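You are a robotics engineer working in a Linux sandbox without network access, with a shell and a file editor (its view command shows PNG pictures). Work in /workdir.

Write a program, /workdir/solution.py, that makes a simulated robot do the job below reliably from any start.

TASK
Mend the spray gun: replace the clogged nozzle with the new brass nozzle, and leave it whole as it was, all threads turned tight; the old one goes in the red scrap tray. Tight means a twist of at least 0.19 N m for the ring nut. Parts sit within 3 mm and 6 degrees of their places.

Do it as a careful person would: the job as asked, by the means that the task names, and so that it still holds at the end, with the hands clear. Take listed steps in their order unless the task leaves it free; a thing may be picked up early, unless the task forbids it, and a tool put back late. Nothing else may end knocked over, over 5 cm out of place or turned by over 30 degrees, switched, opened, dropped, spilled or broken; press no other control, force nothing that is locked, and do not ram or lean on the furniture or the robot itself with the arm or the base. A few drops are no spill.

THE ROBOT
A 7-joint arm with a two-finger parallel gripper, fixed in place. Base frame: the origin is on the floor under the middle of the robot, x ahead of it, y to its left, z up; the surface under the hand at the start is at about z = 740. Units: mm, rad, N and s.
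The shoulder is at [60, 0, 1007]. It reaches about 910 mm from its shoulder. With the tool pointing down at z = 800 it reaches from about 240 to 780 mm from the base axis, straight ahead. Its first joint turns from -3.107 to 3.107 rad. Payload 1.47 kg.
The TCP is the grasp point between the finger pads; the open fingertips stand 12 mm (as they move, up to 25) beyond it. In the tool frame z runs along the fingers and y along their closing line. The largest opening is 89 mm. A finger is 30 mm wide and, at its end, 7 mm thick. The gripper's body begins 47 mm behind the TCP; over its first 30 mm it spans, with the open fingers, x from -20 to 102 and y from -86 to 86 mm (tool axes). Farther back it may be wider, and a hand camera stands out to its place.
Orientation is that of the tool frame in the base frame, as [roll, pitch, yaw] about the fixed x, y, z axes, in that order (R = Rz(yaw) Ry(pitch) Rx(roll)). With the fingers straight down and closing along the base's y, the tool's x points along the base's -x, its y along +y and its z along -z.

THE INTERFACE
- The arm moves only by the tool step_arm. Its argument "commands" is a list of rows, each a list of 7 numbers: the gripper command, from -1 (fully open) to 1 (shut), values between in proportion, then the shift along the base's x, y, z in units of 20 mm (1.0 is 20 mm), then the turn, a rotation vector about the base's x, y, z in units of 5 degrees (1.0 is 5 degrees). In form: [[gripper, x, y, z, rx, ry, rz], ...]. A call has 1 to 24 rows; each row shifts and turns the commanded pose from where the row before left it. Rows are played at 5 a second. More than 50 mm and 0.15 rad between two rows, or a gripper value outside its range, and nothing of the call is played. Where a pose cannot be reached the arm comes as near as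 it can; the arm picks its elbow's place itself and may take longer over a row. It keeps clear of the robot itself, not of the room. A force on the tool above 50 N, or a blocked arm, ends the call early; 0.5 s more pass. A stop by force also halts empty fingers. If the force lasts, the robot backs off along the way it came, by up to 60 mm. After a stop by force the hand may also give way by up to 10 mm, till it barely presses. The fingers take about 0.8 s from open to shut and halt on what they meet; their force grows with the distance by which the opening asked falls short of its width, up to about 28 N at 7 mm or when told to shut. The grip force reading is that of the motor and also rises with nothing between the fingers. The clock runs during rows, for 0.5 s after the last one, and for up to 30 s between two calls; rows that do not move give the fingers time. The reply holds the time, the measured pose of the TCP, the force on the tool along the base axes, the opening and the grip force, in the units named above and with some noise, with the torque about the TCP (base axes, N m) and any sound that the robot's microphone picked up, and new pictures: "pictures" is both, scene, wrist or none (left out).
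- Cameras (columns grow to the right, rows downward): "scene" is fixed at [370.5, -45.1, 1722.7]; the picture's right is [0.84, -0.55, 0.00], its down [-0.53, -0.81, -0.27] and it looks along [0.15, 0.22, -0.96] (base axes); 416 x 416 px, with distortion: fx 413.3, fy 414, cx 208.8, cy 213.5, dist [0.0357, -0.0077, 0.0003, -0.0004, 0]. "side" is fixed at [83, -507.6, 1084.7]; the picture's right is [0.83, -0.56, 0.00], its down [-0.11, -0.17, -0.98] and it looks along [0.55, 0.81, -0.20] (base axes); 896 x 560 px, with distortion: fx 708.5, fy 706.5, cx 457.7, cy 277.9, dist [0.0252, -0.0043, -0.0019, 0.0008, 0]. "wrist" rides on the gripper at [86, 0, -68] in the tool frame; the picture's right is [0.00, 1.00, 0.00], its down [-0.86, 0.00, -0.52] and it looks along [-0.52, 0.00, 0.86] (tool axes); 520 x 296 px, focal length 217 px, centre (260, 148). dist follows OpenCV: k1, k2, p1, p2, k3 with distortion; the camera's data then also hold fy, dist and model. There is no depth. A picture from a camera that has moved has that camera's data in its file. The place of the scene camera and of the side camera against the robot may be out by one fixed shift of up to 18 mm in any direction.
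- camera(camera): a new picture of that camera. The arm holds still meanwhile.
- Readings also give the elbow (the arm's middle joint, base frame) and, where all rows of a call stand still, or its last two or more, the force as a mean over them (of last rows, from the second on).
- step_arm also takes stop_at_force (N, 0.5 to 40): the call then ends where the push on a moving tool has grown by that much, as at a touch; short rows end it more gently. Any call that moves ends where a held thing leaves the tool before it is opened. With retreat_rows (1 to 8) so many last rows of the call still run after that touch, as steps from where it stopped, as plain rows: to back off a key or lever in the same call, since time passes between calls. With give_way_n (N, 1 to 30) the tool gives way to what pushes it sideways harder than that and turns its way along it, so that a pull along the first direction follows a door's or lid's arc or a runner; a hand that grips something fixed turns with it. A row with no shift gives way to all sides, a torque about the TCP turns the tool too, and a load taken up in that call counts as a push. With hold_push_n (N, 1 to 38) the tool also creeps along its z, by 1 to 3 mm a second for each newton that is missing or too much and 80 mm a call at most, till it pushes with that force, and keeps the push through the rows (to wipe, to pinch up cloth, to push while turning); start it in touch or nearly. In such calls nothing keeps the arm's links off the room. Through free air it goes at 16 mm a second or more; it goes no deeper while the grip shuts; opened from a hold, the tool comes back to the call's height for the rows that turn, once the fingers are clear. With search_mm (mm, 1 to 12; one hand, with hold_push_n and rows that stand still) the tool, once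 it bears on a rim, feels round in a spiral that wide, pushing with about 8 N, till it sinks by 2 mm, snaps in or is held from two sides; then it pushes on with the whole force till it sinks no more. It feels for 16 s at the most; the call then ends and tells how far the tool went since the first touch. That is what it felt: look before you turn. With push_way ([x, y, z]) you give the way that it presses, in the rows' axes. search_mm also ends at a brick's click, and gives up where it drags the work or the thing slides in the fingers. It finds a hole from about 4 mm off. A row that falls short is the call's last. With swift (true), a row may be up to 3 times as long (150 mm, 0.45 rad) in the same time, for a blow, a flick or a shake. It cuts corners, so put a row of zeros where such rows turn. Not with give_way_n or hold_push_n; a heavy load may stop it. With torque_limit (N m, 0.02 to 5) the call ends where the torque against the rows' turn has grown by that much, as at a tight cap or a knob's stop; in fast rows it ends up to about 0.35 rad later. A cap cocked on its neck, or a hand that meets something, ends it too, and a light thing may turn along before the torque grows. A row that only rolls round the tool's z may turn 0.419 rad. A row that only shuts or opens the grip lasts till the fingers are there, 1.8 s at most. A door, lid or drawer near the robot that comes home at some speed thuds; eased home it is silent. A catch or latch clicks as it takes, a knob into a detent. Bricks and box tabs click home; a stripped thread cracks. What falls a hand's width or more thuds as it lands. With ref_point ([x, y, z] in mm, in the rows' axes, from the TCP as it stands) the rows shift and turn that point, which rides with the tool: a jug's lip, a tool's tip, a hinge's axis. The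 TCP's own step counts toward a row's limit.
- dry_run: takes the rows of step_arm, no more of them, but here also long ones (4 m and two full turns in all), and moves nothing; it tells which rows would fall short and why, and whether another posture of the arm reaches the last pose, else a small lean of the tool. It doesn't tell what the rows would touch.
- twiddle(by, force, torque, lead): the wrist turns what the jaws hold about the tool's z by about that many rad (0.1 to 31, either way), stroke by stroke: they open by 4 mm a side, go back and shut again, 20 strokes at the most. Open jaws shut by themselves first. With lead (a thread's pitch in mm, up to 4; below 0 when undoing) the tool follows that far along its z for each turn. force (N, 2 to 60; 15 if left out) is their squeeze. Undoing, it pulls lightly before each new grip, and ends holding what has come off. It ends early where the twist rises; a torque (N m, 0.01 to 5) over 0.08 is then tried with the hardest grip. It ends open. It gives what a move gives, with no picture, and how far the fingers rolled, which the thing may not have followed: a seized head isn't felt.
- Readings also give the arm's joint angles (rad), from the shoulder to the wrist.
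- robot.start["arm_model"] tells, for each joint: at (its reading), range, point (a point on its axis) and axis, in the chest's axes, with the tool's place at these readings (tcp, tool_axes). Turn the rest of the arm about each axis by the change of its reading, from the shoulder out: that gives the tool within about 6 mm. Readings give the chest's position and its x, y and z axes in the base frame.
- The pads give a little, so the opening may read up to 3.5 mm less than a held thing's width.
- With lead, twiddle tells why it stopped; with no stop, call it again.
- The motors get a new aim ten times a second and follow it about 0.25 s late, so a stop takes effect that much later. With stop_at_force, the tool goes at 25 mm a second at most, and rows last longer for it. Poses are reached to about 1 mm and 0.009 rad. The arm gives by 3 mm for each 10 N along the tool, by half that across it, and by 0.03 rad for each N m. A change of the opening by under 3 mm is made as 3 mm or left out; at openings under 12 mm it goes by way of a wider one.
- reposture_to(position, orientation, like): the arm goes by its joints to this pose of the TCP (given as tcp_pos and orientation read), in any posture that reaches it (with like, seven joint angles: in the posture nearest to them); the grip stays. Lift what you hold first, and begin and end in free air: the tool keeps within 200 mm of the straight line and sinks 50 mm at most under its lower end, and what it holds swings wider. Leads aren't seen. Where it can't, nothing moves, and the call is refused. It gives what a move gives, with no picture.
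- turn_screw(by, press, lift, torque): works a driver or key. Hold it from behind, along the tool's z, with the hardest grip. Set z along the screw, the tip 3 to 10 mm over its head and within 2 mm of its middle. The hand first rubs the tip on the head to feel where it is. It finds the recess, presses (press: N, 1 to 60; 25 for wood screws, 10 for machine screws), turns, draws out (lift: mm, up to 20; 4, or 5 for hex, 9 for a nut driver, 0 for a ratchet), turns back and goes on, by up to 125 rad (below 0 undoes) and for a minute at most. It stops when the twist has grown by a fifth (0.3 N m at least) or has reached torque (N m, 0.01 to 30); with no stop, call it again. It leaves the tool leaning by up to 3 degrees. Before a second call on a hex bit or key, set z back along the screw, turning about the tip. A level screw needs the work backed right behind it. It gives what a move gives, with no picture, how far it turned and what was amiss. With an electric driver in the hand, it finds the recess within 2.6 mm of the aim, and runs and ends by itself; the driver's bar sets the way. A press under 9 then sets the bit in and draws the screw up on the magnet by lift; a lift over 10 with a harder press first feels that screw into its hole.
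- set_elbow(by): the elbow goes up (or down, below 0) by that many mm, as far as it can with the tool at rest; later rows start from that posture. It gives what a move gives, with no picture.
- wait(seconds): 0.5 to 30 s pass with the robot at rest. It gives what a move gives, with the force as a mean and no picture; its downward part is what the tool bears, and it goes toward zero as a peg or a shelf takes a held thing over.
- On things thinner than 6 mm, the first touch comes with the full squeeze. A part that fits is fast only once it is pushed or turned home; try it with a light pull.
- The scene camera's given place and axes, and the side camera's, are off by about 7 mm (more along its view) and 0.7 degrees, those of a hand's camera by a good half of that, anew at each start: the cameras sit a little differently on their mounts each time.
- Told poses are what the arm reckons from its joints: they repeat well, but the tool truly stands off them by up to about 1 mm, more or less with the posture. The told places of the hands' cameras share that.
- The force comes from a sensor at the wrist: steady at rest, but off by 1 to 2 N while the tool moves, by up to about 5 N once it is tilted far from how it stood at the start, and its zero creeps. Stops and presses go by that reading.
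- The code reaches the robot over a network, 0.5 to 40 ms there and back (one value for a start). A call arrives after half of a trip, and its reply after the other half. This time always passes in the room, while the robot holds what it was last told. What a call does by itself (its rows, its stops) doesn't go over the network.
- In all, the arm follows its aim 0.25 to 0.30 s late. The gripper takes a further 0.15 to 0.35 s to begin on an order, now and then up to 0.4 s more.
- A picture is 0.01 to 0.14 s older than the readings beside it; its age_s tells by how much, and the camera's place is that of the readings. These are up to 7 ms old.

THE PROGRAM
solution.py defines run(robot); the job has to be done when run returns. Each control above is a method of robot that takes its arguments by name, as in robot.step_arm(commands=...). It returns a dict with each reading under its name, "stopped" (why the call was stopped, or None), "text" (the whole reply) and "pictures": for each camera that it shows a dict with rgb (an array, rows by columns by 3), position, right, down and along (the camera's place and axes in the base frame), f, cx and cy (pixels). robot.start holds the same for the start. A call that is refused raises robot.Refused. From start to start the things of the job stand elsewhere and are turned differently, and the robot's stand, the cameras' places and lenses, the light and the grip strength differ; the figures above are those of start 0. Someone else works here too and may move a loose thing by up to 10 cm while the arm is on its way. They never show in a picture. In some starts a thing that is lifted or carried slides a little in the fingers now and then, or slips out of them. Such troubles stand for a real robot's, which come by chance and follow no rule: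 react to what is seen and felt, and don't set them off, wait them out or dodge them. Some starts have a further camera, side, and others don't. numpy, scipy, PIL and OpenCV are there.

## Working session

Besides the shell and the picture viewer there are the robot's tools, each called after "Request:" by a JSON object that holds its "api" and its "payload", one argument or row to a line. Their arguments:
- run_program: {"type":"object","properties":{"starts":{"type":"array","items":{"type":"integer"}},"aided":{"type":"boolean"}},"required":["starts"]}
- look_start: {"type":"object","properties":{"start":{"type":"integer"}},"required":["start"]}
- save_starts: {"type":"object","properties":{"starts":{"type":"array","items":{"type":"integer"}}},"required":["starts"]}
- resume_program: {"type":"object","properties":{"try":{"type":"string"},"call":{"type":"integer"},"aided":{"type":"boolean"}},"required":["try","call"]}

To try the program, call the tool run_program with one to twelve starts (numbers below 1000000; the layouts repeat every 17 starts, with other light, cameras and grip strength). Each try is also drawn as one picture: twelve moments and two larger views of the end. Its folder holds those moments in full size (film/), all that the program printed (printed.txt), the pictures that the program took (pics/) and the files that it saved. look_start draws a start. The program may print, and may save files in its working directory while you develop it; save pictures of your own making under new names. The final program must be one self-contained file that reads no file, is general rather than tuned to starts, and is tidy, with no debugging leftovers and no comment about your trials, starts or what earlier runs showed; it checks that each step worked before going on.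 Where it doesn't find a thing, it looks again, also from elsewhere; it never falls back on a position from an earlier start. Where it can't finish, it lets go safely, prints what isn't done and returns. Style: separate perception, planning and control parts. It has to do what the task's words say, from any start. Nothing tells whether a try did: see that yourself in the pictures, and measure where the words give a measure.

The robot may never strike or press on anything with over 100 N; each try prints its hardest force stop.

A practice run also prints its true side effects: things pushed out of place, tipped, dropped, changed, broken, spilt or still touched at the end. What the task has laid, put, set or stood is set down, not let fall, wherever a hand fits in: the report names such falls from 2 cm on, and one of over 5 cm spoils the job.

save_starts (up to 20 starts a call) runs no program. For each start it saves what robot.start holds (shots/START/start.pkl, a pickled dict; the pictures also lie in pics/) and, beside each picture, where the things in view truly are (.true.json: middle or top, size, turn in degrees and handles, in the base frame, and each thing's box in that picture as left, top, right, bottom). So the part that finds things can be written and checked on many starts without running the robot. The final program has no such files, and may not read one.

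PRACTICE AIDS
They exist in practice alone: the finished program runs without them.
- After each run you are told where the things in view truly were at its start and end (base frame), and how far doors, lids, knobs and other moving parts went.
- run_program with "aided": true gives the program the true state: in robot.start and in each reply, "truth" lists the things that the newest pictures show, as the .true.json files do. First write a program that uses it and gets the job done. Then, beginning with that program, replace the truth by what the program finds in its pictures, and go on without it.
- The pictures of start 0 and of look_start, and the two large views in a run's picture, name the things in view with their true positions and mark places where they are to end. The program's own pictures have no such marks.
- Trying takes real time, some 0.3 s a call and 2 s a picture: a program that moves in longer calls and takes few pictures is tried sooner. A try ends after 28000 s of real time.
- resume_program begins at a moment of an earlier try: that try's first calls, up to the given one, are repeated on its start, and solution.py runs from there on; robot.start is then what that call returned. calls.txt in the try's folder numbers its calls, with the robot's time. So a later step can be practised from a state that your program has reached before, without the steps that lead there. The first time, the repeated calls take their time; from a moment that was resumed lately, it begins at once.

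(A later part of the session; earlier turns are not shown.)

```bash
cd /workdir && ls && wc -l src/*.py && cat dev/build.sh && ls dev
```

```text
__pycache__
dev
pics
runs
shots
solution.py
src
start0
  132 src/00_head.py
  146 src/10_models.py
  107 src/11_things.py
  117 src/20_view.py
  141 src/21_calib.py
  119 src/22_fit.py
  165 src/23_find.py
  372 src/30_plan.py
  138 src/40_arm.py
  580 src/50_job.py
 2017 total
#!/bin/sh
cd /workdir
if [ "$1" = final ]; then cat src/*.py | grep -v 'dbg(' > solution.py
else cat src/*.py dev/harness.py $1 > solution.py; fi
python -m py_compile solution.py && wc -l solution.py
base.py
bench.pkl
bench.txt
brief.sh
build.sh
calib.pkl
calib5.pkl
cases_examine.pkl
cases_head.pkl
cases_pick.pkl
dims.json
dims2.json
dims4.json
e1.py
e2.py
e3.py
e4.py
e5.py
e6.py
e7.py
ends.pkl
harness.py
hem.pkl
lib.py
mk_cases.py
mont.py
oldcases.pkl
pp.sh
quiet.py
sites.pkl
sub.py
t_bare.py
t_bench.py
t_bench2.py
t_board.py
t_calib.py
t_cap.py
t_capyaw.py
t_dims.py
t_dims2.py
t_dims3.py
t_dims4.py
t_ends.py
t_ends2.py
t_exam.py
t_find.py
t_fing.py
t_gun.py
t_head.py
t_hem.py
t_hist.py
t_hold.py
t_horn.py
t_iou.py
t_lay.py
t_plan.py
t_post.py
t_post2.py
t_rect.py
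t_ring.py
t_room.py
t_short.py
t_sil.py
t_sil2.py
t_sil3.py
t_slips.py
t_slips2.py
t_tip.py
t_yaw.py
v1.py
v2.py
v3.py
v4.py
v5.py
v6.py
v7.py
v8.py
x1.py
x2.py
x3.py
x4.py
x_drop.py
x_drop2.py
x_drop3.py
x_hem.py
x_twist.py
```

```bash
cd /workdir && cat src/50_job.py
```

```text
# ============================================================================
# The job
# ============================================================================

TRIES = 10
STROKE = 4.0          # the turn of one stroke on the ring nut
SNUG = 0.12           # the twist that tells that the ring nut has met its seat
TIGHT = 0.30          # the twist that it is given
TIGHT_ENOUGH = 0.22   # the least that counts, with a margin for the sensor


class Mishap(Exception):
    """A step went wrong in a way that can be put right."""


def persevere(step, *arguments):
    """Does a step, and again after each mishap."""
    for _ in range(TRIES):
        try:
            return step(*arguments)
        except Mishap as mishap:
            print(f"{mishap}; putting that right")
    raise Trouble("one step went wrong too often")


class Job:
    def __init__(self, robot):
        self.arm = Arm(robot)
        self.site = Site()
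        self.load = None
        self.hints = {}          # for parts whose place isn't known: spots to look at first
        self.last_seen = {}
        self.first_views = []    # the bench as it was at the start
        self.scrapped = False
        self.whole = self.tight = True

    # -- getting about ---------------------------------------------------------

    def travel(self, goal):
        arm = self.arm
        if arm.is_tangled():
            self.climb()
        arrived = arm.move(*self.site.route(arm.aim, arm.roll, goal, arm.width, self.load))
        self.check_hold()
        if not arrived or np.linalg.norm(arm.tool.p - goal.p) > 12:
            self.rise()
            raise Mishap("the hand didn't get to its place")
        arm.settle()

    def rise(self, by=HOVER):
        self.arm.move(within_reach(backed_off(self.arm.aim, by)), step=15)
        self.check_hold()

    def climb(self):
        """Takes the hand high above everything on the bench, where a tangled arm has room to unwind."""
        arm, level = self.arm, self.site.level
        arm.move(within_reach(Pose(at_height(arm.aim.p, max(arm.aim.p[2], level + 290)), arm.aim.R)))
        if arm.is_tangled():
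            arm.move(hand_at(at_height(SHOULDER + 400 * heading(azimuth(arm.aim.p)), level + 380), roll_of(arm.aim)))
            arm.untangle()
        self.check_hold()

    def check_hold(self):
        if self.load and not self.arm.holds(self.load.grasp.width):
            self.let_go("has slipped out")

    def let_go(self, why):
        """Opens the jaws and gives up the load, which then has to be looked for."""
        lost, self.load = self.load, None
        self.hints[lost.part] = [at_height(self.arm.tool.p, self.site.level)]
        self.arm.open(lost.grasp.opening)
        raise Mishap(f"the {lost.part.name} {why}")

    # -- finding things --------------------------------------------------------

    def views_from(self, poses):
        """Pictures from poses high above everything on the bench."""
        views = []
        for pose in poses:
            if not views or self.arm.is_tangled():
                self.climb()
            self.arm.move(pose)
            views.append(self.arm.look())
        return views

    def survey(self, centre):
        return self.views_from(survey_poses(centre, self.site.level, math.copysign(1, self.arm.roll)))

    def survey_centres(self, first):
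        """Where to survey: around `first`, then to its left and right, and further round."""
        return [SHOULDER + radius_of(first) * heading(np.clip(azimuth(first) + aside, -1.4, 1.4))
                for aside in (0, 0.45, -0.45, 0.9, -0.9)]

    def get_bearings(self):
        """Calibrates the hand camera, maps the bench, and finds the gun and the tray."""
        arm, site = self.arm, self.site
        arm.raise_elbow()
        sightings = [find_gun([view], site.level) for view in (arm.look(), arm.overview())]
        sighting = max(filter(None, sightings), key=lambda fit: fit.support, default=None)
        for centre in self.survey_centres(sighting.pose.p if sighting else arm.tool.p):
            views = self.survey(centre)
            try:
                arm.mount, site.bench.level, points = calibrate(views, centre, site.level)
            except Trouble as trouble:
                print(f"{trouble}; looking from elsewhere")
                continue
            site.bench.extend(views, points)
            self.first_views += views
            fits = find_gun(views, site.level), find_tray(views, site.bench), find_board(views, site.bench)
            site.gun, site.tray, site.board = (fit.pose if fit else old for fit, old
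                                               in zip(fits, (site.gun, site.tray, site.board)))
            if site.gun and site.tray:
                break
        else:
            raise Trouble("the spray gun and the scrap tray weren't both found")
        site.map_open_bench()
        self.hints[NEW_NOZZLE] = site.unexplained(part_spots(NEW_NOZZLE, views, site.bench), NEW_NOZZLE)[:3]
        side = math.copysign(1, arm.roll)
        close = [self.look_at_gun(side * roll) for roll in (2.0, 0.4, -1.2)]
        arm.mount, site.bench.level, _ = calibrate(views + close, centre, site.level)
        site.gun = Pose(at_height(site.gun.p, site.level), site.gun.R)
        site.gun = fit_model(gun_with(site.mounted), site.gun, close, freedom((4, 4, 1), (0, 0, 0.05)), reach=5).pose
        dbg("calib", arm.mount.p, site.level, site.gun.p)

    def look_at_gun(self, roll):
        """Brings the hand over the gun's head and measures where the gun stands.  Returns the picture."""
        arm, site = self.arm, self.site
        for _ in range(TRIES):
            self.travel(within_reach(hand_at(site.gun.p + HEAD_HOVER * UP, roll)))
            view = arm.look()
            arm.zero_force()
            self.check_hold()
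            screens = [(self.load.part.model, arm.tool * self.load.pose)] if self.load else []
            fit = fit_model(gun_with(site.mounted), site.gun, [view], SLIDING, reach=6, screens=screens)
            dbg("gun", fit.pose.p, fit.pose.p - site.gun.p, round(math.degrees(fit.pose.yaw), 1), round(fit.support, 2))
            if fit.support < 0.33:
                self.search_gun(view)
            else:
                moved, site.gun = flat_distance(fit.pose.p, site.gun.p), fit.pose
                if moved < 4:
                    return view
        raise Trouble("the spray gun doesn't stay where it is seen")

    def search_gun(self, view):
        print("the spray gun isn't where it was; looking for it")
        site = self.site
        views = itertools.chain([[view]], map(self.survey, self.survey_centres(site.gun.p)))
        fit = next(filter(None, (find_gun(some, site.gun.p[2]) for some in views)), None)
        if fit is None:
            raise Trouble("the spray gun can't be found")
        site.gun = fit.pose

    def look_at_tray(self):
        """Brings the hand over the tray and measures where it stands.  Returns the picture."""
        arm, site = self.arm, self.site
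        for _ in range(TRIES):
            self.travel(within_reach(hand_at(site.tray.p + 120 * UP, np.clip(arm.roll, -1.5, 1.5))))
            view = arm.look()
            self.check_hold()
            surveys = map(self.survey, self.survey_centres(site.tray.p))
            fits = (find_tray(views, site.bench) for views in itertools.chain([[view]], surveys))
            fit = next(filter(None, fits), None)
            dbg("tray", fit and (fit.pose.p - site.tray.p, round(fit.support, 2)))
            if fit is None:
                break
            moved, site.tray = flat_distance(fit.pose.p, site.tray.p), fit.pose
            if moved < 10:
                return view
        raise Trouble("the scrap tray can't be found")

    def two_views(self, spot, first):
        """Pictures of a spot from two sides, the `first` roll and another, from as near as there is room."""
        arm, site = self.arm, self.site
        for height in (105, 150, 230, 290):
            tools = [within_reach(hand_at(spot + height * UP, roll))
                     for roll in (first, first - math.copysign(1.7, first))]
            rooms = np.array([site.room(tool, arm.width) for tool in line_of_poses(tools[0], first, tools[1], 30, 0.2)])
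            if rooms[:, 0].min() > 12 and rooms[:, 1].max() < 40:
                break
        views = []
        for tool in tools:
            self.travel(tool)
            views.append(arm.look())
        return views

    def examine(self, part, spot):
        """Looks closely at a spot.  Returns the part's pose if it lies there or near by."""
        site = self.site
        for _ in range(3):
            views = self.two_views(spot, np.clip(self.arm.roll, -1.9, 1.9))
            board = find_board(views, site.bench)
            site.board = board.pose if board else site.board
            fits = (find_part(part, spots, views, site.things(part)) for spots in site.places_near(spot, part, views))
            fit = next(filter(None, fits), None)
            dbg("examine", part.name, spot, fit and round(fit.support, 2))
            if fit is None or flat_distance(part.middle(fit.pose), spot) < 35:
                break
            spot = at_height(part.middle(fit.pose), site.level)
        return fit and fit.pose

    def examine_head(self, *parts):
        """The poses of these parts on the gun's head; None for one that isn't there."""
        site = self.site
        views = self.two_views(at_height(site.gun.p, site.gun.p[2] + HEAD_HOVER - 105), site.handle_roll())
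        screens = [(part.model, part.on_gun(site.gun)) for part in parts]
        site.gun = fit_model(GUN, site.gun, views, SLIDING, reach=6, screens=screens).pose
        fits = [find_on_head(part, site.gun, views, site.things(part)) for part in parts]
        for part, fit in zip(parts, fits): dbg("head", part.name, site.gun.p, fit and (fit.pose.p - part.on_gun(site.gun).p, round(math.degrees(fit.pose.lean), 1), round(math.degrees(wrap(fit.pose.yaw - site.gun.yaw)), 1), round(fit.support, 2)))
        return [fit and fit.pose for fit in fits]

    def likely_spots(self, part, hints):
        """Spots to look at for a part, as they come up.  The old nozzle shows only as a change on the bench."""
        site = self.site
        yield from hints
        if part is OLD_NOZZLE:
            for _ in range(2):
                in_tray = find_scrap(self.look_at_tray(), site.tray)
                yield from [] if in_tray is None else [in_tray]
                views = self.views_from([view.tool for view in self.first_views])
                views = [mark_changes(view, first, site.level) for view, first in zip(views, self.first_views)]
                yield from site.unexplained(part_spots(part, views, site.bench), part)[:6]
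        else:
            for centre in self.survey_centres(hints[0] if hints else site.gun.p):
                yield from site.unexplained(part_spots(part, self.survey(centre), site.bench), part)[:4]

    def locate(self, part):
        """Finds a loose part, wherever it has got to."""
        site, hints = self.site, self.hints.get(part, [])
        near_head = site.has_place_for(part) and any(flat_distance(spot, site.gun.p) < 130 for spot in hints)
        pose = self.examine_head(part)[0] if near_head else None
        pose = pose or next(filter(None, (self.examine(part, spot) for spot in self.likely_spots(part, hints))), None)
        if pose is None:
            raise Trouble(f"the {part.name} can't be found")
        site.loose[part] = part.turned_like(pose, self.last_seen.get(part, pose))
        dbg("located", part.name, part.middle(pose), round(math.degrees(pose.lean), 1), round(math.degrees(bearing(pose.axis))))

    def forget(self, part):
        """Keeps a part's place as no more than a hint."""
        self.last_seen[part] = self.site.loose.pop(part)
        self.hints[part] = [at_height(part.middle(self.last_seen[part]), self.site.level)]

    # -- taking and setting down -----------------------------------------------

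    def grip(self, part, pose, grasp):
        """Goes in to a grasp, shuts the jaws and checks that the part is between them."""
        arm, tool = self.arm, grasp.tool
        start = arm.aim
        arm.move(backed_off(tool, min(36.0, (tool.p - start.p) @ tool.axis)), step=15)
        if arm.feel(tool, force=4.0):
            if (tool.p - arm.tool.p) @ tool.axis > 3:
                arm.move(start, step=10)
                raise Mishap(f"the fingers met something on the way to the {part.name}")
            arm.move(backed_off(arm.aim, 1.5))
        in_hand = arm.tool.inverse() * pose
        arm.shut()
        if not arm.holds(grasp.width):
            arm.open(grasp.opening)
            arm.move(start, step=10)
            raise Mishap(f"the jaws didn't shut on the {part.name}")
        self.load = Load(part, in_hand.shifted([0, -part.middle(in_hand)[1], 0]), grasp)

    def draw_off(self, part):
        """Lifts a held part straight off the gun's head, giving way where it binds."""
        arm, start, top = self.arm, self.arm.tool.p[2], self.site.gun.p[2] + HEAD_HOVER
        for _ in range(4):
            arm.comply()
            bound = arm.feel(Pose(at_height(arm.aim.p, top), arm.aim.R), force=5.0)
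            self.check_hold()
            if not bound or arm.tool.p[2] > top - 8:
                return
            if part is RING and arm.tool.p[2] < start + 1.0:
                self.unscrew()
        arm.comply()
        self.let_go("is stuck on the gun")

    def pick_loose(self, part, grasp):
        """Takes a loose part, after a last look from just behind the grasp."""
        arm, site = self.arm, self.site
        pose = site.loose[part]
        arm.open(grasp.opening)
        site.failed.append(grasp.tool)
        self.travel(within_reach(backed_off(grasp.tool, HOVER)))
        fit = find_again(part, pose, arm.look(), site.things(part))
        self.forget(part)
        shift = fit and part.middle(fit.pose) - part.middle(pose)
        dbg("pick", grasp.kind, part.name, shift if fit else np.zeros(3), fit and round(fit.support, 2), round(roll_of(grasp.tool), 2), round(math.degrees(yaw_and_tilt(grasp.tool.R)[1])), grasp.opening, np.array(site.room(grasp.tool, grasp.opening, part)))
        if fit is None or np.linalg.norm(shift) > 5:
            raise Mishap(f"the {part.name} isn't where it was")
        arm.zero_force()
        self.grip(part, fit.pose, dataclasses.replace(grasp, tool=grasp.tool.shifted(shift)))
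        site.failed.pop()
        if site.is_on_head(pose):
            self.draw_off(part)
        else:
            self.rise()

    def pick_from_gun(self, part):
        arm, site = self.arm, self.site
        roll = -STROKE / 2 if part is RING else site.handle_roll()
        arm.open(part.width + OPENING)
        self.look_at_gun(roll)
        pose = part.on_gun(site.gun)
        if part is not RING:
            site.mounted.remove(part)
            site.loose[part] = pose
            self.forget(part)
        self.grip(part, pose, Grasp(hand_at(pose.p + part.hold * UP, roll), part.width))
        if part is RING:
            self.unscrew()
            site.mounted.remove(part)
        self.draw_off(part)

    def pick(self, part, to_fit=False):
        """Takes a part from wherever it is.  One that is `to_fit` is first moved and stood up as need be."""
        arm, site = self.arm, self.site
        if self.load and to_fit and self.load.grasp.kind != "axial":
            self.park()
        if self.load:
            return
        if part in site.mounted:
            return self.pick_from_gun(part)
        for _ in range(TRIES):
            if part not in site.loose:
                self.locate(part)
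            pose = site.loose[part]
            grasp = site.grasp(part, pose, arm.roll, to_fit)
            if grasp is None:
                raise Trouble(f"there is no room to take the {part.name}")
            self.pick_loose(part, grasp)
            if grasp.kind == "axial" or not to_fit:
                return
            self.park(quarter_turned(pose.R, grasp.tool) if grasp.kind == "turning" else None)
            self.forget(part)
        raise Trouble(f"the {part.name} can't be stood up")

    def set_down(self, way, level):
        """Lowers the held part till it stands on the level, lets go of it and backs off."""
        arm, site, tool, part = self.arm, self.site, way.tool, self.load.part
        site.failed.append(tool)
        self.travel(tool.shifted(30 * UP))
        touched = arm.feel(tool.shifted(-8 * UP))
        self.check_hold()
        dbg("set down", part.name, touched, arm.tool.p - tool.p, round(roll_of(tool), 2), round(math.degrees(yaw_and_tilt(tool.R)[1])))
        if not touched or arm.tool.p[2] > tool.p[2] + 20:
            arm.move(tool.shifted(HOVER * UP), step=15)
            raise Mishap(f"the {part.name} didn't come to stand where it should")
        site.failed.pop()
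        pose = arm.tool * self.load.pose
        site.loose[part] = part.resting(righted(pose.R) if is_upright(pose) else pose.R,
                                        at_height(part.middle(pose), level))
        self.load = None
        arm.open(way.opening)
        self.rise()

    def park(self, axes=None):
        """Sets the held part down on a free spot on the robot's side, as it is held or with the given axes."""
        arm, site = self.arm, self.site
        if axes is None:
            held = arm.tool * self.load.pose
            axes = righted(held.R) if is_upright(held) else held.R
        near = arm.tool.p - 80 * heading(azimuth(arm.tool.p))
        self.set_down(site.parking(self.load, axes, near, arm.roll), site.level)

    # -- the ring nut ----------------------------------------------------------

    def regrip(self, back):
        self.arm.open(RING.width + 10)
        self.arm.spin(back)
        self.arm.shut()

    def unscrew(self):
        """Undoes the ring nut stroke by stroke, till a light pull lifts it."""
        arm = self.arm
        for _ in range(14):
            arm.comply()
            arm.spin(STROKE / 2 - arm.roll, lead=PITCH)
            arm.comply()
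            top, height = arm.aim, arm.tool.p[2]
            dbg("unscrew", arm.tool.p, arm.force)
            arm.feel(top.shifted(7 * UP), force=4.0)
            if arm.tool.p[2] > height + 1.5:
                return
            self.check_hold()
            arm.move(top)
            self.regrip(-STROKE)
        raise Trouble("the ring nut doesn't come off")

    def screw_on(self):
        """Runs the ring nut down its thread.  Returns whether it turned far enough before it got snug."""
        arm, turned = self.arm, 0.0
        for _ in range(12):
            arm.comply()
            self.regrip(STROKE / 2 - arm.roll)    # the first time, this lets the nut settle on its thread
            arm.comply(push=2.0)
            before = arm.roll
            free = arm.spin(-STROKE / 2 - before, rate=0.3 if turned < 14 else 0.14, lead=PITCH, torque_limit=SNUG)
            turned += before - arm.roll
            dbg("screw", arm.tool.p, arm.force, round(arm.twist, 2), round(turned, 2), arm.reply["stopped"])
            if not free:
                return turned > 0.7 * math.tau * RING.entry / PITCH
        return False

    def tighten(self):
        """Turns the snug ring nut on in small steps, pressing the gun on the bench.  Returns the twist reached."""
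        arm, most = self.arm, 0.0
        if arm.roll < 0.6 - STROKE / 2:
            self.regrip(1.0)
        arm.comply(push=5.0)
        for _ in range(20):
            arm.spin(-0.04)
            arm.rest()
            most = max(most, arm.twist)
            dbg("tight", round(arm.twist, 2), round(roll_of(arm.tool), 3), arm.force, arm.width)
            if most > TIGHT - 0.015:
                break
        return most

    # -- the steps of the job --------------------------------------------------

    def take_off(self, part):
        """Takes a part off the gun and puts it on the bench."""
        site = self.site
        if not (self.load or part in site.mounted):
            self.locate(part)
            if not site.is_on_head(site.loose[part]):
                return
        self.pick(part)
        self.park()

    def scrap(self):
        """Sets the old nozzle down in the middle of the tray."""
        arm, site = self.arm, self.site
        self.pick(OLD_NOZZLE)
        held = arm.tool * self.load.pose
        self.look_at_tray()
        way = next(site.set_downs(self.load, held.R, site.tray.p + TRAY_FLOOR * UP, arm.roll), None)
        if way is None:
            self.park()
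            raise Mishap("the old nozzle doesn't go into the tray as it is held")
        self.set_down(way, site.level + TRAY_FLOOR)
        self.scrapped = True

    def check_scrap(self):
        """Sees that the old nozzle is in the tray, and puts it there if it isn't."""
        if not self.scrapped:
            self.scrap()
        if find_scrap(self.look_at_tray(), self.site.tray) is None:
            self.scrapped = False
            self.site.loose.pop(OLD_NOZZLE, None)
            raise Mishap("the old nozzle isn't in the tray")

    def dispose(self):
        """Gets rid of the old nozzle.  Once it is off the gun, the mending goes on even if it can't be taken up."""
        site = self.site
        try:
            persevere(self.check_scrap)
        except Trouble as trouble:
            if self.load or site.has_place_for(OLD_NOZZLE) and self.examine_head(OLD_NOZZLE)[0]:
                raise
            print(trouble)
            self.scrapped = find_scrap(self.look_at_tray(), site.tray) is not None

    def measure_hold(self, view):
        """Measures how the held part sits in the jaws.  Returns whether it could."""
        fit = find_in_jaws(self.load.part, self.load.pose, view)
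        dbg("hold", self.load.part.name, self.load.pose.p, fit and ((view.tool.inverse() * fit.pose).p, round(math.degrees(wrap(fit.pose.yaw - (view.tool * self.load.pose).yaw)), 1), round(fit.support, 2)))
        if fit:
            self.load.pose = view.tool.inverse() * fit.pose
        return fit is not None

    def set_on(self, roll):
        """Lowers the held part onto the gun's head, feeling for its place.  Returns whether it got there."""
        arm, site, part = self.arm, self.site, self.load.part
        top = arm.aim.p[2]
        tool = site.seating(self.load, roll).shifted(part.entry * UP)
        arm.move(Pose(at_height(tool.p, top), tool.R))
        for _ in range(4):
            for _ in range(2):
                touched = arm.feel(Pose(at_height(arm.aim.p, tool.p[2] - 5), arm.aim.R))
                self.check_hold()
                if arm.tool.p[2] < tool.p[2] + 2.5:
                    break
            dbg("set on", part.name, touched, arm.tool.p - tool.p, arm.force)
            if arm.tool.p[2] > tool.p[2] + 2.5:
                arm.search()
                self.check_hold()
                dbg("search", arm.tool.p - tool.p, arm.force, arm.reply["stopped"])
            self.measure_hold(arm.look())
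            tool = site.seating(self.load, roll).shifted(part.entry * UP)
            if touched and arm.tool.p[2] < tool.p[2] + 2.5:
                return True
        return False

    def put_on(self, part):
        """Takes a part to the gun's head and lets go of it there; the ring nut is screwed tight first."""
        arm, site = self.arm, self.site
        self.pick(part, to_fit=True)
        roll = roll_of(site.seating(self.load, STROKE / 2 if part is RING else np.clip(arm.roll, -0.6, 0.6)))
        if not (self.measure_hold(self.look_at_gun(roll)) and self.set_on(roll)):
            self.draw_off(part)
            self.park()
            self.forget(part)
            raise Mishap(f"the {part.name} didn't go on")
        if part is RING:
            self.tight = self.screw_on() and self.tighten() >= TIGHT_ENOUGH
        arm.comply()
        self.load = None
        arm.open(part.width + OPENING)
        site.mounted.append(part)

    def install(self, part):
        """Sees that a part sits right on the gun's head, after putting it there if need be."""
        site = self.site
        if part not in site.mounted:
            self.put_on(part)
        pose, = self.examine_head(part)
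        if not (pose and site.is_seated(part, pose, 2.5)):
            site.mounted.remove(part)
            seat = part.on_gun(site.gun)
            site.loose[part] = part.turned_like(pose or seat, seat)
            if pose is None:
                self.forget(part)
            raise Mishap(f"the {part.name} doesn't sit right")

    def check_head(self):
        """Sees whether the cap and the ring nut sit right."""
        poses = self.examine_head(CAP, RING)
        self.whole = all(pose and self.site.is_seated(part, pose, 3.5) for part, pose in zip((CAP, RING), poses))

    def open_head(self, *parts):
        self.tight = self.whole = False
        for part in parts:
            persevere(self.take_off, part)

    def close_head(self):
        persevere(self.install, CAP)
        persevere(self.put_on, RING)
        persevere(self.check_head)

    def mend(self):
        persevere(self.get_bearings)
        persevere(self.locate, NEW_NOZZLE)
        self.open_head(RING, CAP)
        self.dispose()
        persevere(self.install, NEW_NOZZLE)
        self.close_head()
        for _ in range(3):
            if not (self.whole and self.tight):
                print("the head isn't whole and tight; taking the ring nut off again")
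                self.open_head(RING)
                self.close_head()
        self.dispose()

    def leave(self):
        """Sets down whatever is still held, and takes the hand clear."""
        arm = self.arm
        with contextlib.suppress(Trouble):
            if self.load and self.load.part not in self.site.mounted:
                persevere(lambda: self.load and self.park())
        self.load = None
        arm.open(max(arm.width + OPENING, 50))
        self.climb()

    def undone(self):
        checks = {"the clogged nozzle isn't in the tray": self.scrapped,
                  "the brass nozzle isn't on the gun": NEW_NOZZLE in self.site.mounted,
                  "the air cap and the ring nut aren't both in place": self.whole,
                  "the ring nut isn't tight": self.tight}
        return [words for words, done in checks.items() if not done]


def run(robot):
    job = Job(robot)
    try:
        job.mend()
    except (Trouble, robot.Refused) as trouble:
        print(f"stopping: {trouble}")
    with contextlib.suppress(robot.Refused):
        job.leave()
    print("not done: " + "; ".join(job.undone()) if job.undone() else "the spray gun is mended")
```

```bash
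cd /workdir && cat src/30_plan.py
```

```text
# ============================================================================
# Planning
# ============================================================================

ROLL_LIMIT = 2.25     # of the camera's side, from the outward direction
WRIST = 247.0         # the wrist's distance behind the TCP
HOVER = 50.0          # the hand looks from this far behind a grasp
HEAD_HOVER = 232.0    # the TCP's height above the bench when it is over the gun's head
OPENING = 14.0        # how much wider than a part the jaws open
LEAN_SEEN = 0.06      # a smaller lean of a part is within the error of the pictures


@dataclass
class Grasp:
    tool: Pose
    width: float              # of the part between the jaws
    kind: str = "axial"       # or "turning" or "moving"
    cost: float = 0.0         # how much less it is liked than the best
    extra: float = OPENING    # how much wider the jaws open

    @property
    def opening(self):
        return self.width + self.extra


@dataclass
class Load:
    """A part in the jaws, with its pose in the tool frame."""
    part: Part
    pose: Pose
    grasp: Grasp


def roll_of(tool):
    return wrap(yaw_and_tilt(tool.R)[0] - azimuth(tool.p))


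def hand_at(point, roll, tilt=0.0):
    return Pose(np.array(point, float), tool_axes(azimuth(point) + roll, tilt))


def backed_off(tool, by):
    return tool.shifted(-by * tool.axis)


def overreach(tool):
    """By how much a pose lies beyond the arm's reach, judged by the place of the wrist."""
    wrist = backed_off(tool, WRIST).p - SHOULDER
    return math.hypot(math.hypot(*wrist[:2]) - 76 * max(-tool.axis[2], 0), wrist[2]) - 645


def is_reachable(tool, spare=0.0):
    """Whether the arm gets to a pose, with so many mm to spare at its wrist."""
    slant = math.pi - tool.lean
    return (overreach(tool) < 5 - spare and radius_of(backed_off(tool, WRIST).p) > 200 + 70 * slant + spare
            and abs(roll_of(tool)) < ROLL_LIMIT - 0.4 * slant - spare / 100)


def within_reach(tool):
    """The pose, drawn in towards the robot as far as the arm's reach asks."""
    for _ in range(400):
        if overreach(tool) < -2:
            break
        tool = tool.shifted(-heading(azimuth(tool.p)))
    return tool


def line_of_poses(start, start_roll, goal, step, swing):
    """Poses along a straight line; the hand turns the way round that its wrist allows."""
    sweep = azimuth(goal.p) + roll_of(goal) - azimuth(start.p) - start_roll
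    rest = rotvec_of(turn(-sweep * UP) @ goal.R @ start.R.T)
    count = math.ceil(max(np.linalg.norm(goal.p - start.p) / step, (abs(sweep) + np.linalg.norm(rest)) / swing, 1))
    return [Pose(start.p + share * (goal.p - start.p), turn(share * sweep * UP) @ turn(share * rest) @ start.R)
            for share in np.arange(1, count + 1) / count]


def way_across(start, start_roll, goal):
    """Poses within reach from `start` to `goal`.  A leaning hand comes upright to turn, lest the wrist flip over."""
    ends = [start, goal]
    if abs(roll_of(goal) - start_roll) > 0.4:
        ends[1:1] = [within_reach(hand_at(end.p, roll_of(end))) for end in ends if end.lean < math.pi - 0.3]
    rolls = [start_roll, *map(roll_of, ends[1:])]
    return [within_reach(pose) for first, roll, second in zip(ends, rolls, ends[1:])
            for pose in line_of_poses(first, roll, second, 30, 0.13)]


def survey_poses(centre, level, side):
    """Five views of the bench around `centre`, from different places and with the hand turned differently."""
    out = azimuth(centre)
    middle = at_height(SHOULDER + np.clip(radius_of(centre) - 50, 380, 520) * heading(out), level + 330)
    return [hand_at(middle + side * aside * heading(out + math.pi / 2), side * roll, math.radians(tilt))
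            for aside, roll, tilt in ((80, 2.25, 20), (0, 1.2, -10), (0, 0, 25), (0, -1.2, -10), (-80, -2.25, 20))]


def righted(axes):
    """The axes after the shortest turn that brings their z upright."""
    return turn(unit(np.cross(axes[:, 2], UP)) * math.acos(np.clip(axes[2, 2], -1, 1))) @ axes


def axial_grasps(part, pose):
    """Grasps from above along the axis of an upright part: the ones with which it goes on the gun."""
    axis = pose.axis if pose.lean > LEAN_SEEN else UP
    lean = turn(np.cross(UP, axis))
    return [Grasp(Pose(part.middle(pose) + (part.hold + higher - part.height / 2) * axis, lean @ tool_axes(yaw)),
                  part.width, cost=2 * higher)
            for higher in (0, 2.5) for yaw in np.arange(36) * math.pi / 18]


def fingertip_corners(tool, width):
    return tool.apply([(x, 0, fingertip_reach(width)) for x in (-15, 15)])


def turning_grasps(part, pose):
    """Grasps from which a quarter turn about the closing line stands a lying part up, or lays a flipped one down.

    The hand leans over the side of the part that is to come up, so that it clears the bench before and after.
    """
    lying, grasps = is_lying(pose), []
    more = (pose.lean - math.pi / 2) / 2 if lying else 0.0
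    for side in [bearing(pose.axis)] if lying else np.arange(12) * math.pi / 6:
        for axes in (tool_axes(side, -math.radians(33) - more), tool_axes(side + math.pi, math.radians(57) + more)):
            tool = backed_off(Pose(part.middle(pose), axes), fingertip_reach(part.width) - 10)
            tool = tool.shifted(max(part.lowest(pose) + 1.3 - fingertip_corners(tool, part.width)[:, 2].min(), 0) * UP)
            short = part.foot_room - pose.undo(fingertip_corners(tool, part.width))[:, 2].min()
            grasps.append(Grasp(tool.shifted(max(short, 0) * lying * heading(side)), part.width, "turning"))
    return grasps


def quarter_turned(axes, tool):
    """A part's axes after the quarter turn that goes with a turning grasp."""
    if abs(axes[2, 2]) < 0.7:
        return righted(axes)
    return turn(unit(np.cross(UP, tool.axis)) * math.pi / 2) @ axes


def pinches(part, pose):
    """Ways to pinch a part: the hand's yaw, the two places that the pads meet, and how much it is disliked.

    A part that has rolled against something may leave room only for a pinch along it or askew.
    """
    along, found = bearing(pose.axis), []
    for yaw in [along] if is_lying(pose) else np.arange(6) * math.pi / 6:
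        found.append((yaw, part.middle(pose) + np.outer((-0.5, 0.5), part.width * heading(yaw + math.pi / 2)), 0))
    outline = part.model.outline(pose, pose.p + 2000 * UP)[0]
    for yaw in along + np.arange(12) * math.pi / 12 if is_lying(pose) else ():
        across = outline @ heading(yaw + math.pi / 2)
        ends = np.array([outline[abs(across - end) < 0.7].mean(0) for end in (across.min(), across.max())])
        found.append((yaw, ends, 6 + 0.3 * abs((ends[1] - ends[0]) @ heading(yaw))))
    return found


def moving_grasps(part, pose):
    """Grasps of all kinds with a level closing line, good enough to carry a part to a better place."""
    grasps, lowest = [], part.lowest(pose)
    for (yaw, ends, dislike), half, tilt, aside, depth in itertools.product(
            pinches(part, pose), (0, math.pi), (0, -20, 20, -36, 36, 55), (0, -4, 4, -8, 8, -12, 12), (9, 6.5, 4)):
        axes = tool_axes(yaw + half, math.radians(tilt))
        width = abs((ends[1] - ends[0]) @ axes[:, 1])
        tool = Pose(ends.mean(0) - axes @ (aside, 0, fingertip_reach(width) - depth), axes)
        corners, touch = fingertip_corners(tool, width), tool.undo(ends)
        on_pads = np.abs(touch[:, 0]).max() < 13.5 and touch[:, 2].max() < fingertip_reach(width) - 2.5
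        on_flange = part is CAP and not dislike and pose.undo(corners)[:, 2].min() < part.foot_room
        if corners[:, 2].min() > lowest + 1.3 and on_pads and not on_flange:
            cost = 12 + 0.4 * abs(aside) + 0.3 * (9 - depth) ** 2 + abs(tilt) / 8 + dislike
            grasps.append(Grasp(tool, width, "moving", cost))
    return grasps


@functools.lru_cache(maxsize=None)
def hand_points(width):
    """Points on the outside of the hand and wrist (tool frame), and the room that each should have."""
    tip = fingertip_reach(width)
    finger = [(x, side * (width / 2 + out), tip - back) for x in np.linspace(-15, 15, 7) for side in (-1, 1)
              for out, back in ((0, 0), (4, 0), (8, 0), (13, 15), (20, 32))]
    body = [(x, side * (width / 2 + out), z) for x in (-12, 12) for side in (-1, 1)
            for out, z in ((28, -30), (46, -52), (36, -72))]
    body += [(x * thick, y, z) for thick, z in ((26, -45), (31, -75), (36, -110), (40, -150))
             for x in (-1, 1) for y in (-50, -25, 0, 25, 50)]
    body += [(x, y, z) for x, z in ((-57, -80), (-57, -118), (72, -72), (97, -56), (113, -87)) for y in (-25, 0, 25)]
    body += [55 * heading(angle) + z * UP for angle in np.arange(8) * math.pi / 4 for z in (-180, -215, -250, -290)]
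    return np.array(finger + body, float), np.array([0.0] * len(finger) + [6.0] * len(body))


def forearm_points(tool):
    """Points on the underside of the forearm, which rises from the wrist towards the robot."""
    wrist = backed_off(tool, WRIST).p
    out, across = heading(azimuth(wrist)), heading(azimuth(wrist) + math.pi / 2)
    return np.array([wrist - back * out + aside * across + (0.4 * back - 75) * UP
                     for back in (50, 100, 150) for aside in (-50, 0, 50)])


def wrist_gap(tool, post):
    """The room between the top of an upright post and the wrist's housing, which may stand out to any side."""
    wrist = backed_off(tool, WRIST).p
    sag = 76 * max(tool.axis @ heading(azimuth(wrist)), 0)
    return max(flat_distance(wrist, post) - 170, wrist[2] - sag - 48 - post[2])


class Site:
    """What stands where on the bench, and the choice of grasps, free spots and routes among it."""

    def __init__(self):
        self.bench = Bench()
        self.gun = self.tray = self.board = None
        self.mounted = [OLD_NOZZLE, CAP, RING]
        self.loose = {}
        self.open_depth = None
        self.failed = []      # hand poses that didn't work

    @property
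    def level(self):
        return self.bench.level

    def things(self, without=None):
        """Models and poses of everything known."""
        things = [(GUN, self.gun), (AIR_INLET, self.gun), (TRAY_SHELL, self.tray), (BOARD, self.board)]
        things += [(part.model, part.on_gun(self.gun)) for part in self.mounted if part is not without]
        things += [(part.model, pose) for part, pose in self.loose.items() if part is not without]
        return [(model, pose) for model, pose in things if pose is not None]

    def gap(self, points, without=None):
        return np.min([model.gap(pose, points) for model, pose in self.things(without)], axis=0)

    def support(self, spot):
        """The height of whatever lies under a spot: the bench, the tray's floor, the board or the gun's plate."""
        heights = np.arange(0.5, 26.0)
        gaps = [model.gap(pose, at_height(spot, self.level) + heights[:, None] * UP)
                for model, pose in self.things() if model in (GUN, BOARD, TRAY_SHELL)]
        return self.level + heights[np.min(gaps, axis=0) < 0].max(initial=0.0)

    def unexplained(self, spots, part):
        """Leaves out the spots where something else is known to be, and puts last those in a loose part's shadow."""
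        def distance(spot):
            return min((other.model.gap(pose, spot + 12 * UP) for other, pose in self.loose.items()
                        if other is not part), default=math.inf)

        spots = [spot for spot in spots if AIR_INLET.gap(self.gun, spot + 42 * UP) > 15
                 and GUN.gap(self.gun, spot + 28 * UP) > 1 and distance(spot) > 5]
        return sorted(spots, key=lambda spot: -min(distance(spot), 40))

    def places_near(self, spot, part, views):
        """Groups of spots at which to try a part's model, nearest first.  The old nozzle has no telling colour."""
        spots = sorted(self.unexplained(part_spots(part, views, self.bench), part)[:4],
                       key=lambda near: flat_distance(near, spot))
        groups = [around(spot, 12, 2)] if part is OLD_NOZZLE else [[near] for near in spots]
        return [[at_height(near, z) for near in group for z in {self.level, self.support(near)}]
                for group in groups if flat_distance(group[0], spot) < 200]

    def has_place_for(self, part):
        """Whether a part could be on the gun's head, with no other part in its seat."""
        return all(other is part or other.seat != part.seat for other in self.mounted)

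    def is_on_head(self, pose):
        return pose.p[2] > self.level + HEAD_TOP - 30

    def handle_roll(self):
        """The roll that has the camera in line with the gun's handle."""
        return wrap(self.gun.yaw - azimuth(self.gun.p), math.pi)

    def is_seated(self, part, pose, degrees):
        """Whether a part is on its seat; the cap may be turned by so many degrees."""
        seat = part.on_gun(self.gun)
        return (flat_distance(pose.p, seat.p) < 3.0 and abs(pose.p[2] - seat.p[2]) < 2.5 and pose.lean < 0.09
                and (not part.keyed or abs(wrap(pose.yaw - seat.yaw, math.pi)) < math.radians(degrees)))

    def map_open_bench(self):
        """Marks where there are no unknown things, such as the leaflet: on the bench, and from there to the robot."""
        bench, chart = self.bench, self.bench.chart
        known = self.gap(np.dstack([chart.xy, np.full(bench.top.shape, self.level + 10)])) < 45
        before = chart.hull(np.vstack([bench.proven, around(SHOULDER, 200)]))
        free = before & (bench.wood | ~bench.top & (radius_of(chart.xy) < 350))
        self.open_depth = chart.depth(~opened(~(free | known), 4))

    def room(self, tool, width, without=None, load=None):
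        """The hand's least distance from known things, and how far it reaches out over the unknown."""
        points, margins = hand_points(round(width))
        points, margins = np.vstack([tool.apply(points), forearm_points(tool)]), np.pad(margins, (0, 9), "edge")
        height = points[:, 2] - self.level
        gap = min((self.gap(points, without) - margins).min(), height[margins > 0].min() + 8)
        gap = min(gap, wrist_gap(tool, self.gun.p + (CAP.seat + CAP.height) * UP))
        if load is not None:
            size = math.hypot(load.part.width, load.part.height) / 2
            gap = min(gap, self.gap(load.part.middle(tool * load.pose)[None])[0] - size)
        beyond = -self.bench.chart.value(self.open_depth, points) - 0.3 * height
        return gap, beyond[height < 290].max(initial=0.0)

    def merit(self, grasp, part, roll):
        """Higher for a surer grasp with more room, and with less turning from `roll`."""
        tool = grasp.tool
        if not is_reachable(tool) or any(np.linalg.norm(tool.p - other.p) < 5 and np.trace(tool.R.T @ other.R) > 2.9
                                         for other in self.failed):
            return -math.inf
        gap, overhang = self.room(tool, grasp.opening, part)
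        if gap < 0.5:
            return -math.inf
        return 3 * min(gap, 4) + min(gap, 15) - 0.25 * overhang - abs(roll_of(tool) - roll) - grasp.cost

    def has_way_in(self, grasp, part):
        """Whether the hand can come in to a grasp, and the jaws shut on nothing else, such as the tray's wall."""
        if self.room(grasp.tool, grasp.width, part)[0] < 0.5:
            return False
        hover = backed_off(grasp.tool, HOVER)
        way = [backed_off(grasp.tool, by) for by in (12, 30)] + [hover.shifted(by * UP) for by in range(0, 200, 30)]
        return all(self.room(tool, grasp.opening, part)[0] > 0.5 for tool in way)

    def ranked(self, grasps, part, roll):
        """The grasps that can be done, best first; where room is short the jaws open less."""
        grasps = grasps + [dataclasses.replace(grasp, cost=grasp.cost + 7, extra=OPENING / 2) for grasp in grasps]
        merits = np.array([self.merit(grasp, part, roll) for grasp in grasps])
        return (grasps[k] for k in np.argsort(-merits) if merits[k] > -math.inf and self.has_way_in(grasps[k], part))

    def grasp(self, part, pose, roll, to_fit):
        """The best grasp of a loose part, or None.  One that is `to_fit` on the gun has to come upright.

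        The cap's turn is measured best with the camera in line with its horns.
        """
        direct = axial_grasps(part, pose) if is_upright(pose) else turning_grasps(part, pose) if to_fit else []
        for grasp in direct if part.keyed and to_fit and is_upright(pose) else ():
            grasp.cost += 12 * abs(math.sin(grasp.tool.yaw - pose.yaw))
            grasp.cost += 12 * (abs(roll_of(part.on_gun(self.gun) * pose.inverse() * grasp.tool)) > 1.9)
        return next(self.ranked(direct + moving_grasps(part, pose), part, roll), None)

    def free_spots(self, near, clear):
        """Spots on the bench, nearest first, with bare wood for `clear` all round them."""
        chart = self.bench.chart
        spots = np.dstack([chart.xy, np.full(chart.xy.shape[:2], self.level)])[::5, ::5].reshape(-1, 3)
        spots = spots[(radius_of(spots) > 340) & (radius_of(spots) < 630) & (self.bench.inside(spots) > clear)]
        spots = spots[(chart.value(self.open_depth, spots) > clear) & (self.gap(spots + 10 * UP) > clear)]
        return spots[np.argsort(np.linalg.norm((spots - near)[:, :2], axis=1))]

    def set_downs(self, load, axes, spot, roll):
        """Ways, best first, to rest a held part on a spot, with these axes turned about the vertical."""
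        tools = [load.part.resting(turn(yaw * UP) @ axes, spot) * load.pose.inverse()
                 for yaw in np.arange(12) * math.pi / 6]
        return self.ranked([Grasp(tool, load.grasp.width) for tool in tools], load.part, roll)

    def can_go_on(self, part, pose):
        """Whether a part at this pose is upright or can be stood up from there, with room to spare."""
        return is_upright(pose) or any(is_reachable(grasp.tool, 25) and self.merit(grasp, part, 0.0) > 20
                                       and self.has_way_in(grasp, part) for grasp in turning_grasps(part, pose))

    def parking(self, load, axes, near, roll):
        """A way to set a held part down on a free spot, with room to go on with it from there."""
        part = load.part
        for clear in (85, 65, 45):
            for spot in self.free_spots(near, clear)[:30]:
                for way in itertools.islice(self.set_downs(load, axes, spot, roll), 4):
                    gap, overhang = self.room(way.tool, way.opening, part)
                    if gap > clear / 7 and overhang < 100 - clear and self.can_go_on(part, way.tool * load.pose):
                        return way
        raise Trouble(f"there is no free spot for the {part.name}")

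    def seating(self, load, roll):
        """The hand pose that has the held part on its seat: turned by `roll`, or with the cap as it was before."""
        seat = load.part.on_gun(self.gun)
        tools = [Pose(seat.p, seat.R @ turn(yaw * UP)) * load.pose.inverse() for yaw in np.arange(180) * math.pi / 90]
        if load.part.keyed:
            return tools[0] if abs(roll_of(tools[0])) < 2.0 else tools[90]
        return min(tools, key=lambda tool: abs(roll_of(tool) - roll))

    def route(self, start, start_roll, goal, width, load):
        """Up, across and down again, no higher than the things on the way ask for."""
        ceiling = max(self.level + 275, start.p[2], goal.p[2])
        for height in np.append(np.arange(max(start.p[2], goal.p[2]), ceiling, 25), ceiling):
            first, second = (within_reach(Pose(at_height(end.p, height), end.R)) for end in (start, goal))
            across = way_across(first, start_roll, second)
            rooms = np.array([self.room(tool, width, load=load) for tool in across[:-1] or [first]])
            if rooms[:, 0].min() > 10 and rooms[:, 1].max() < 25:
                break
        return [first, *across, goal]
```

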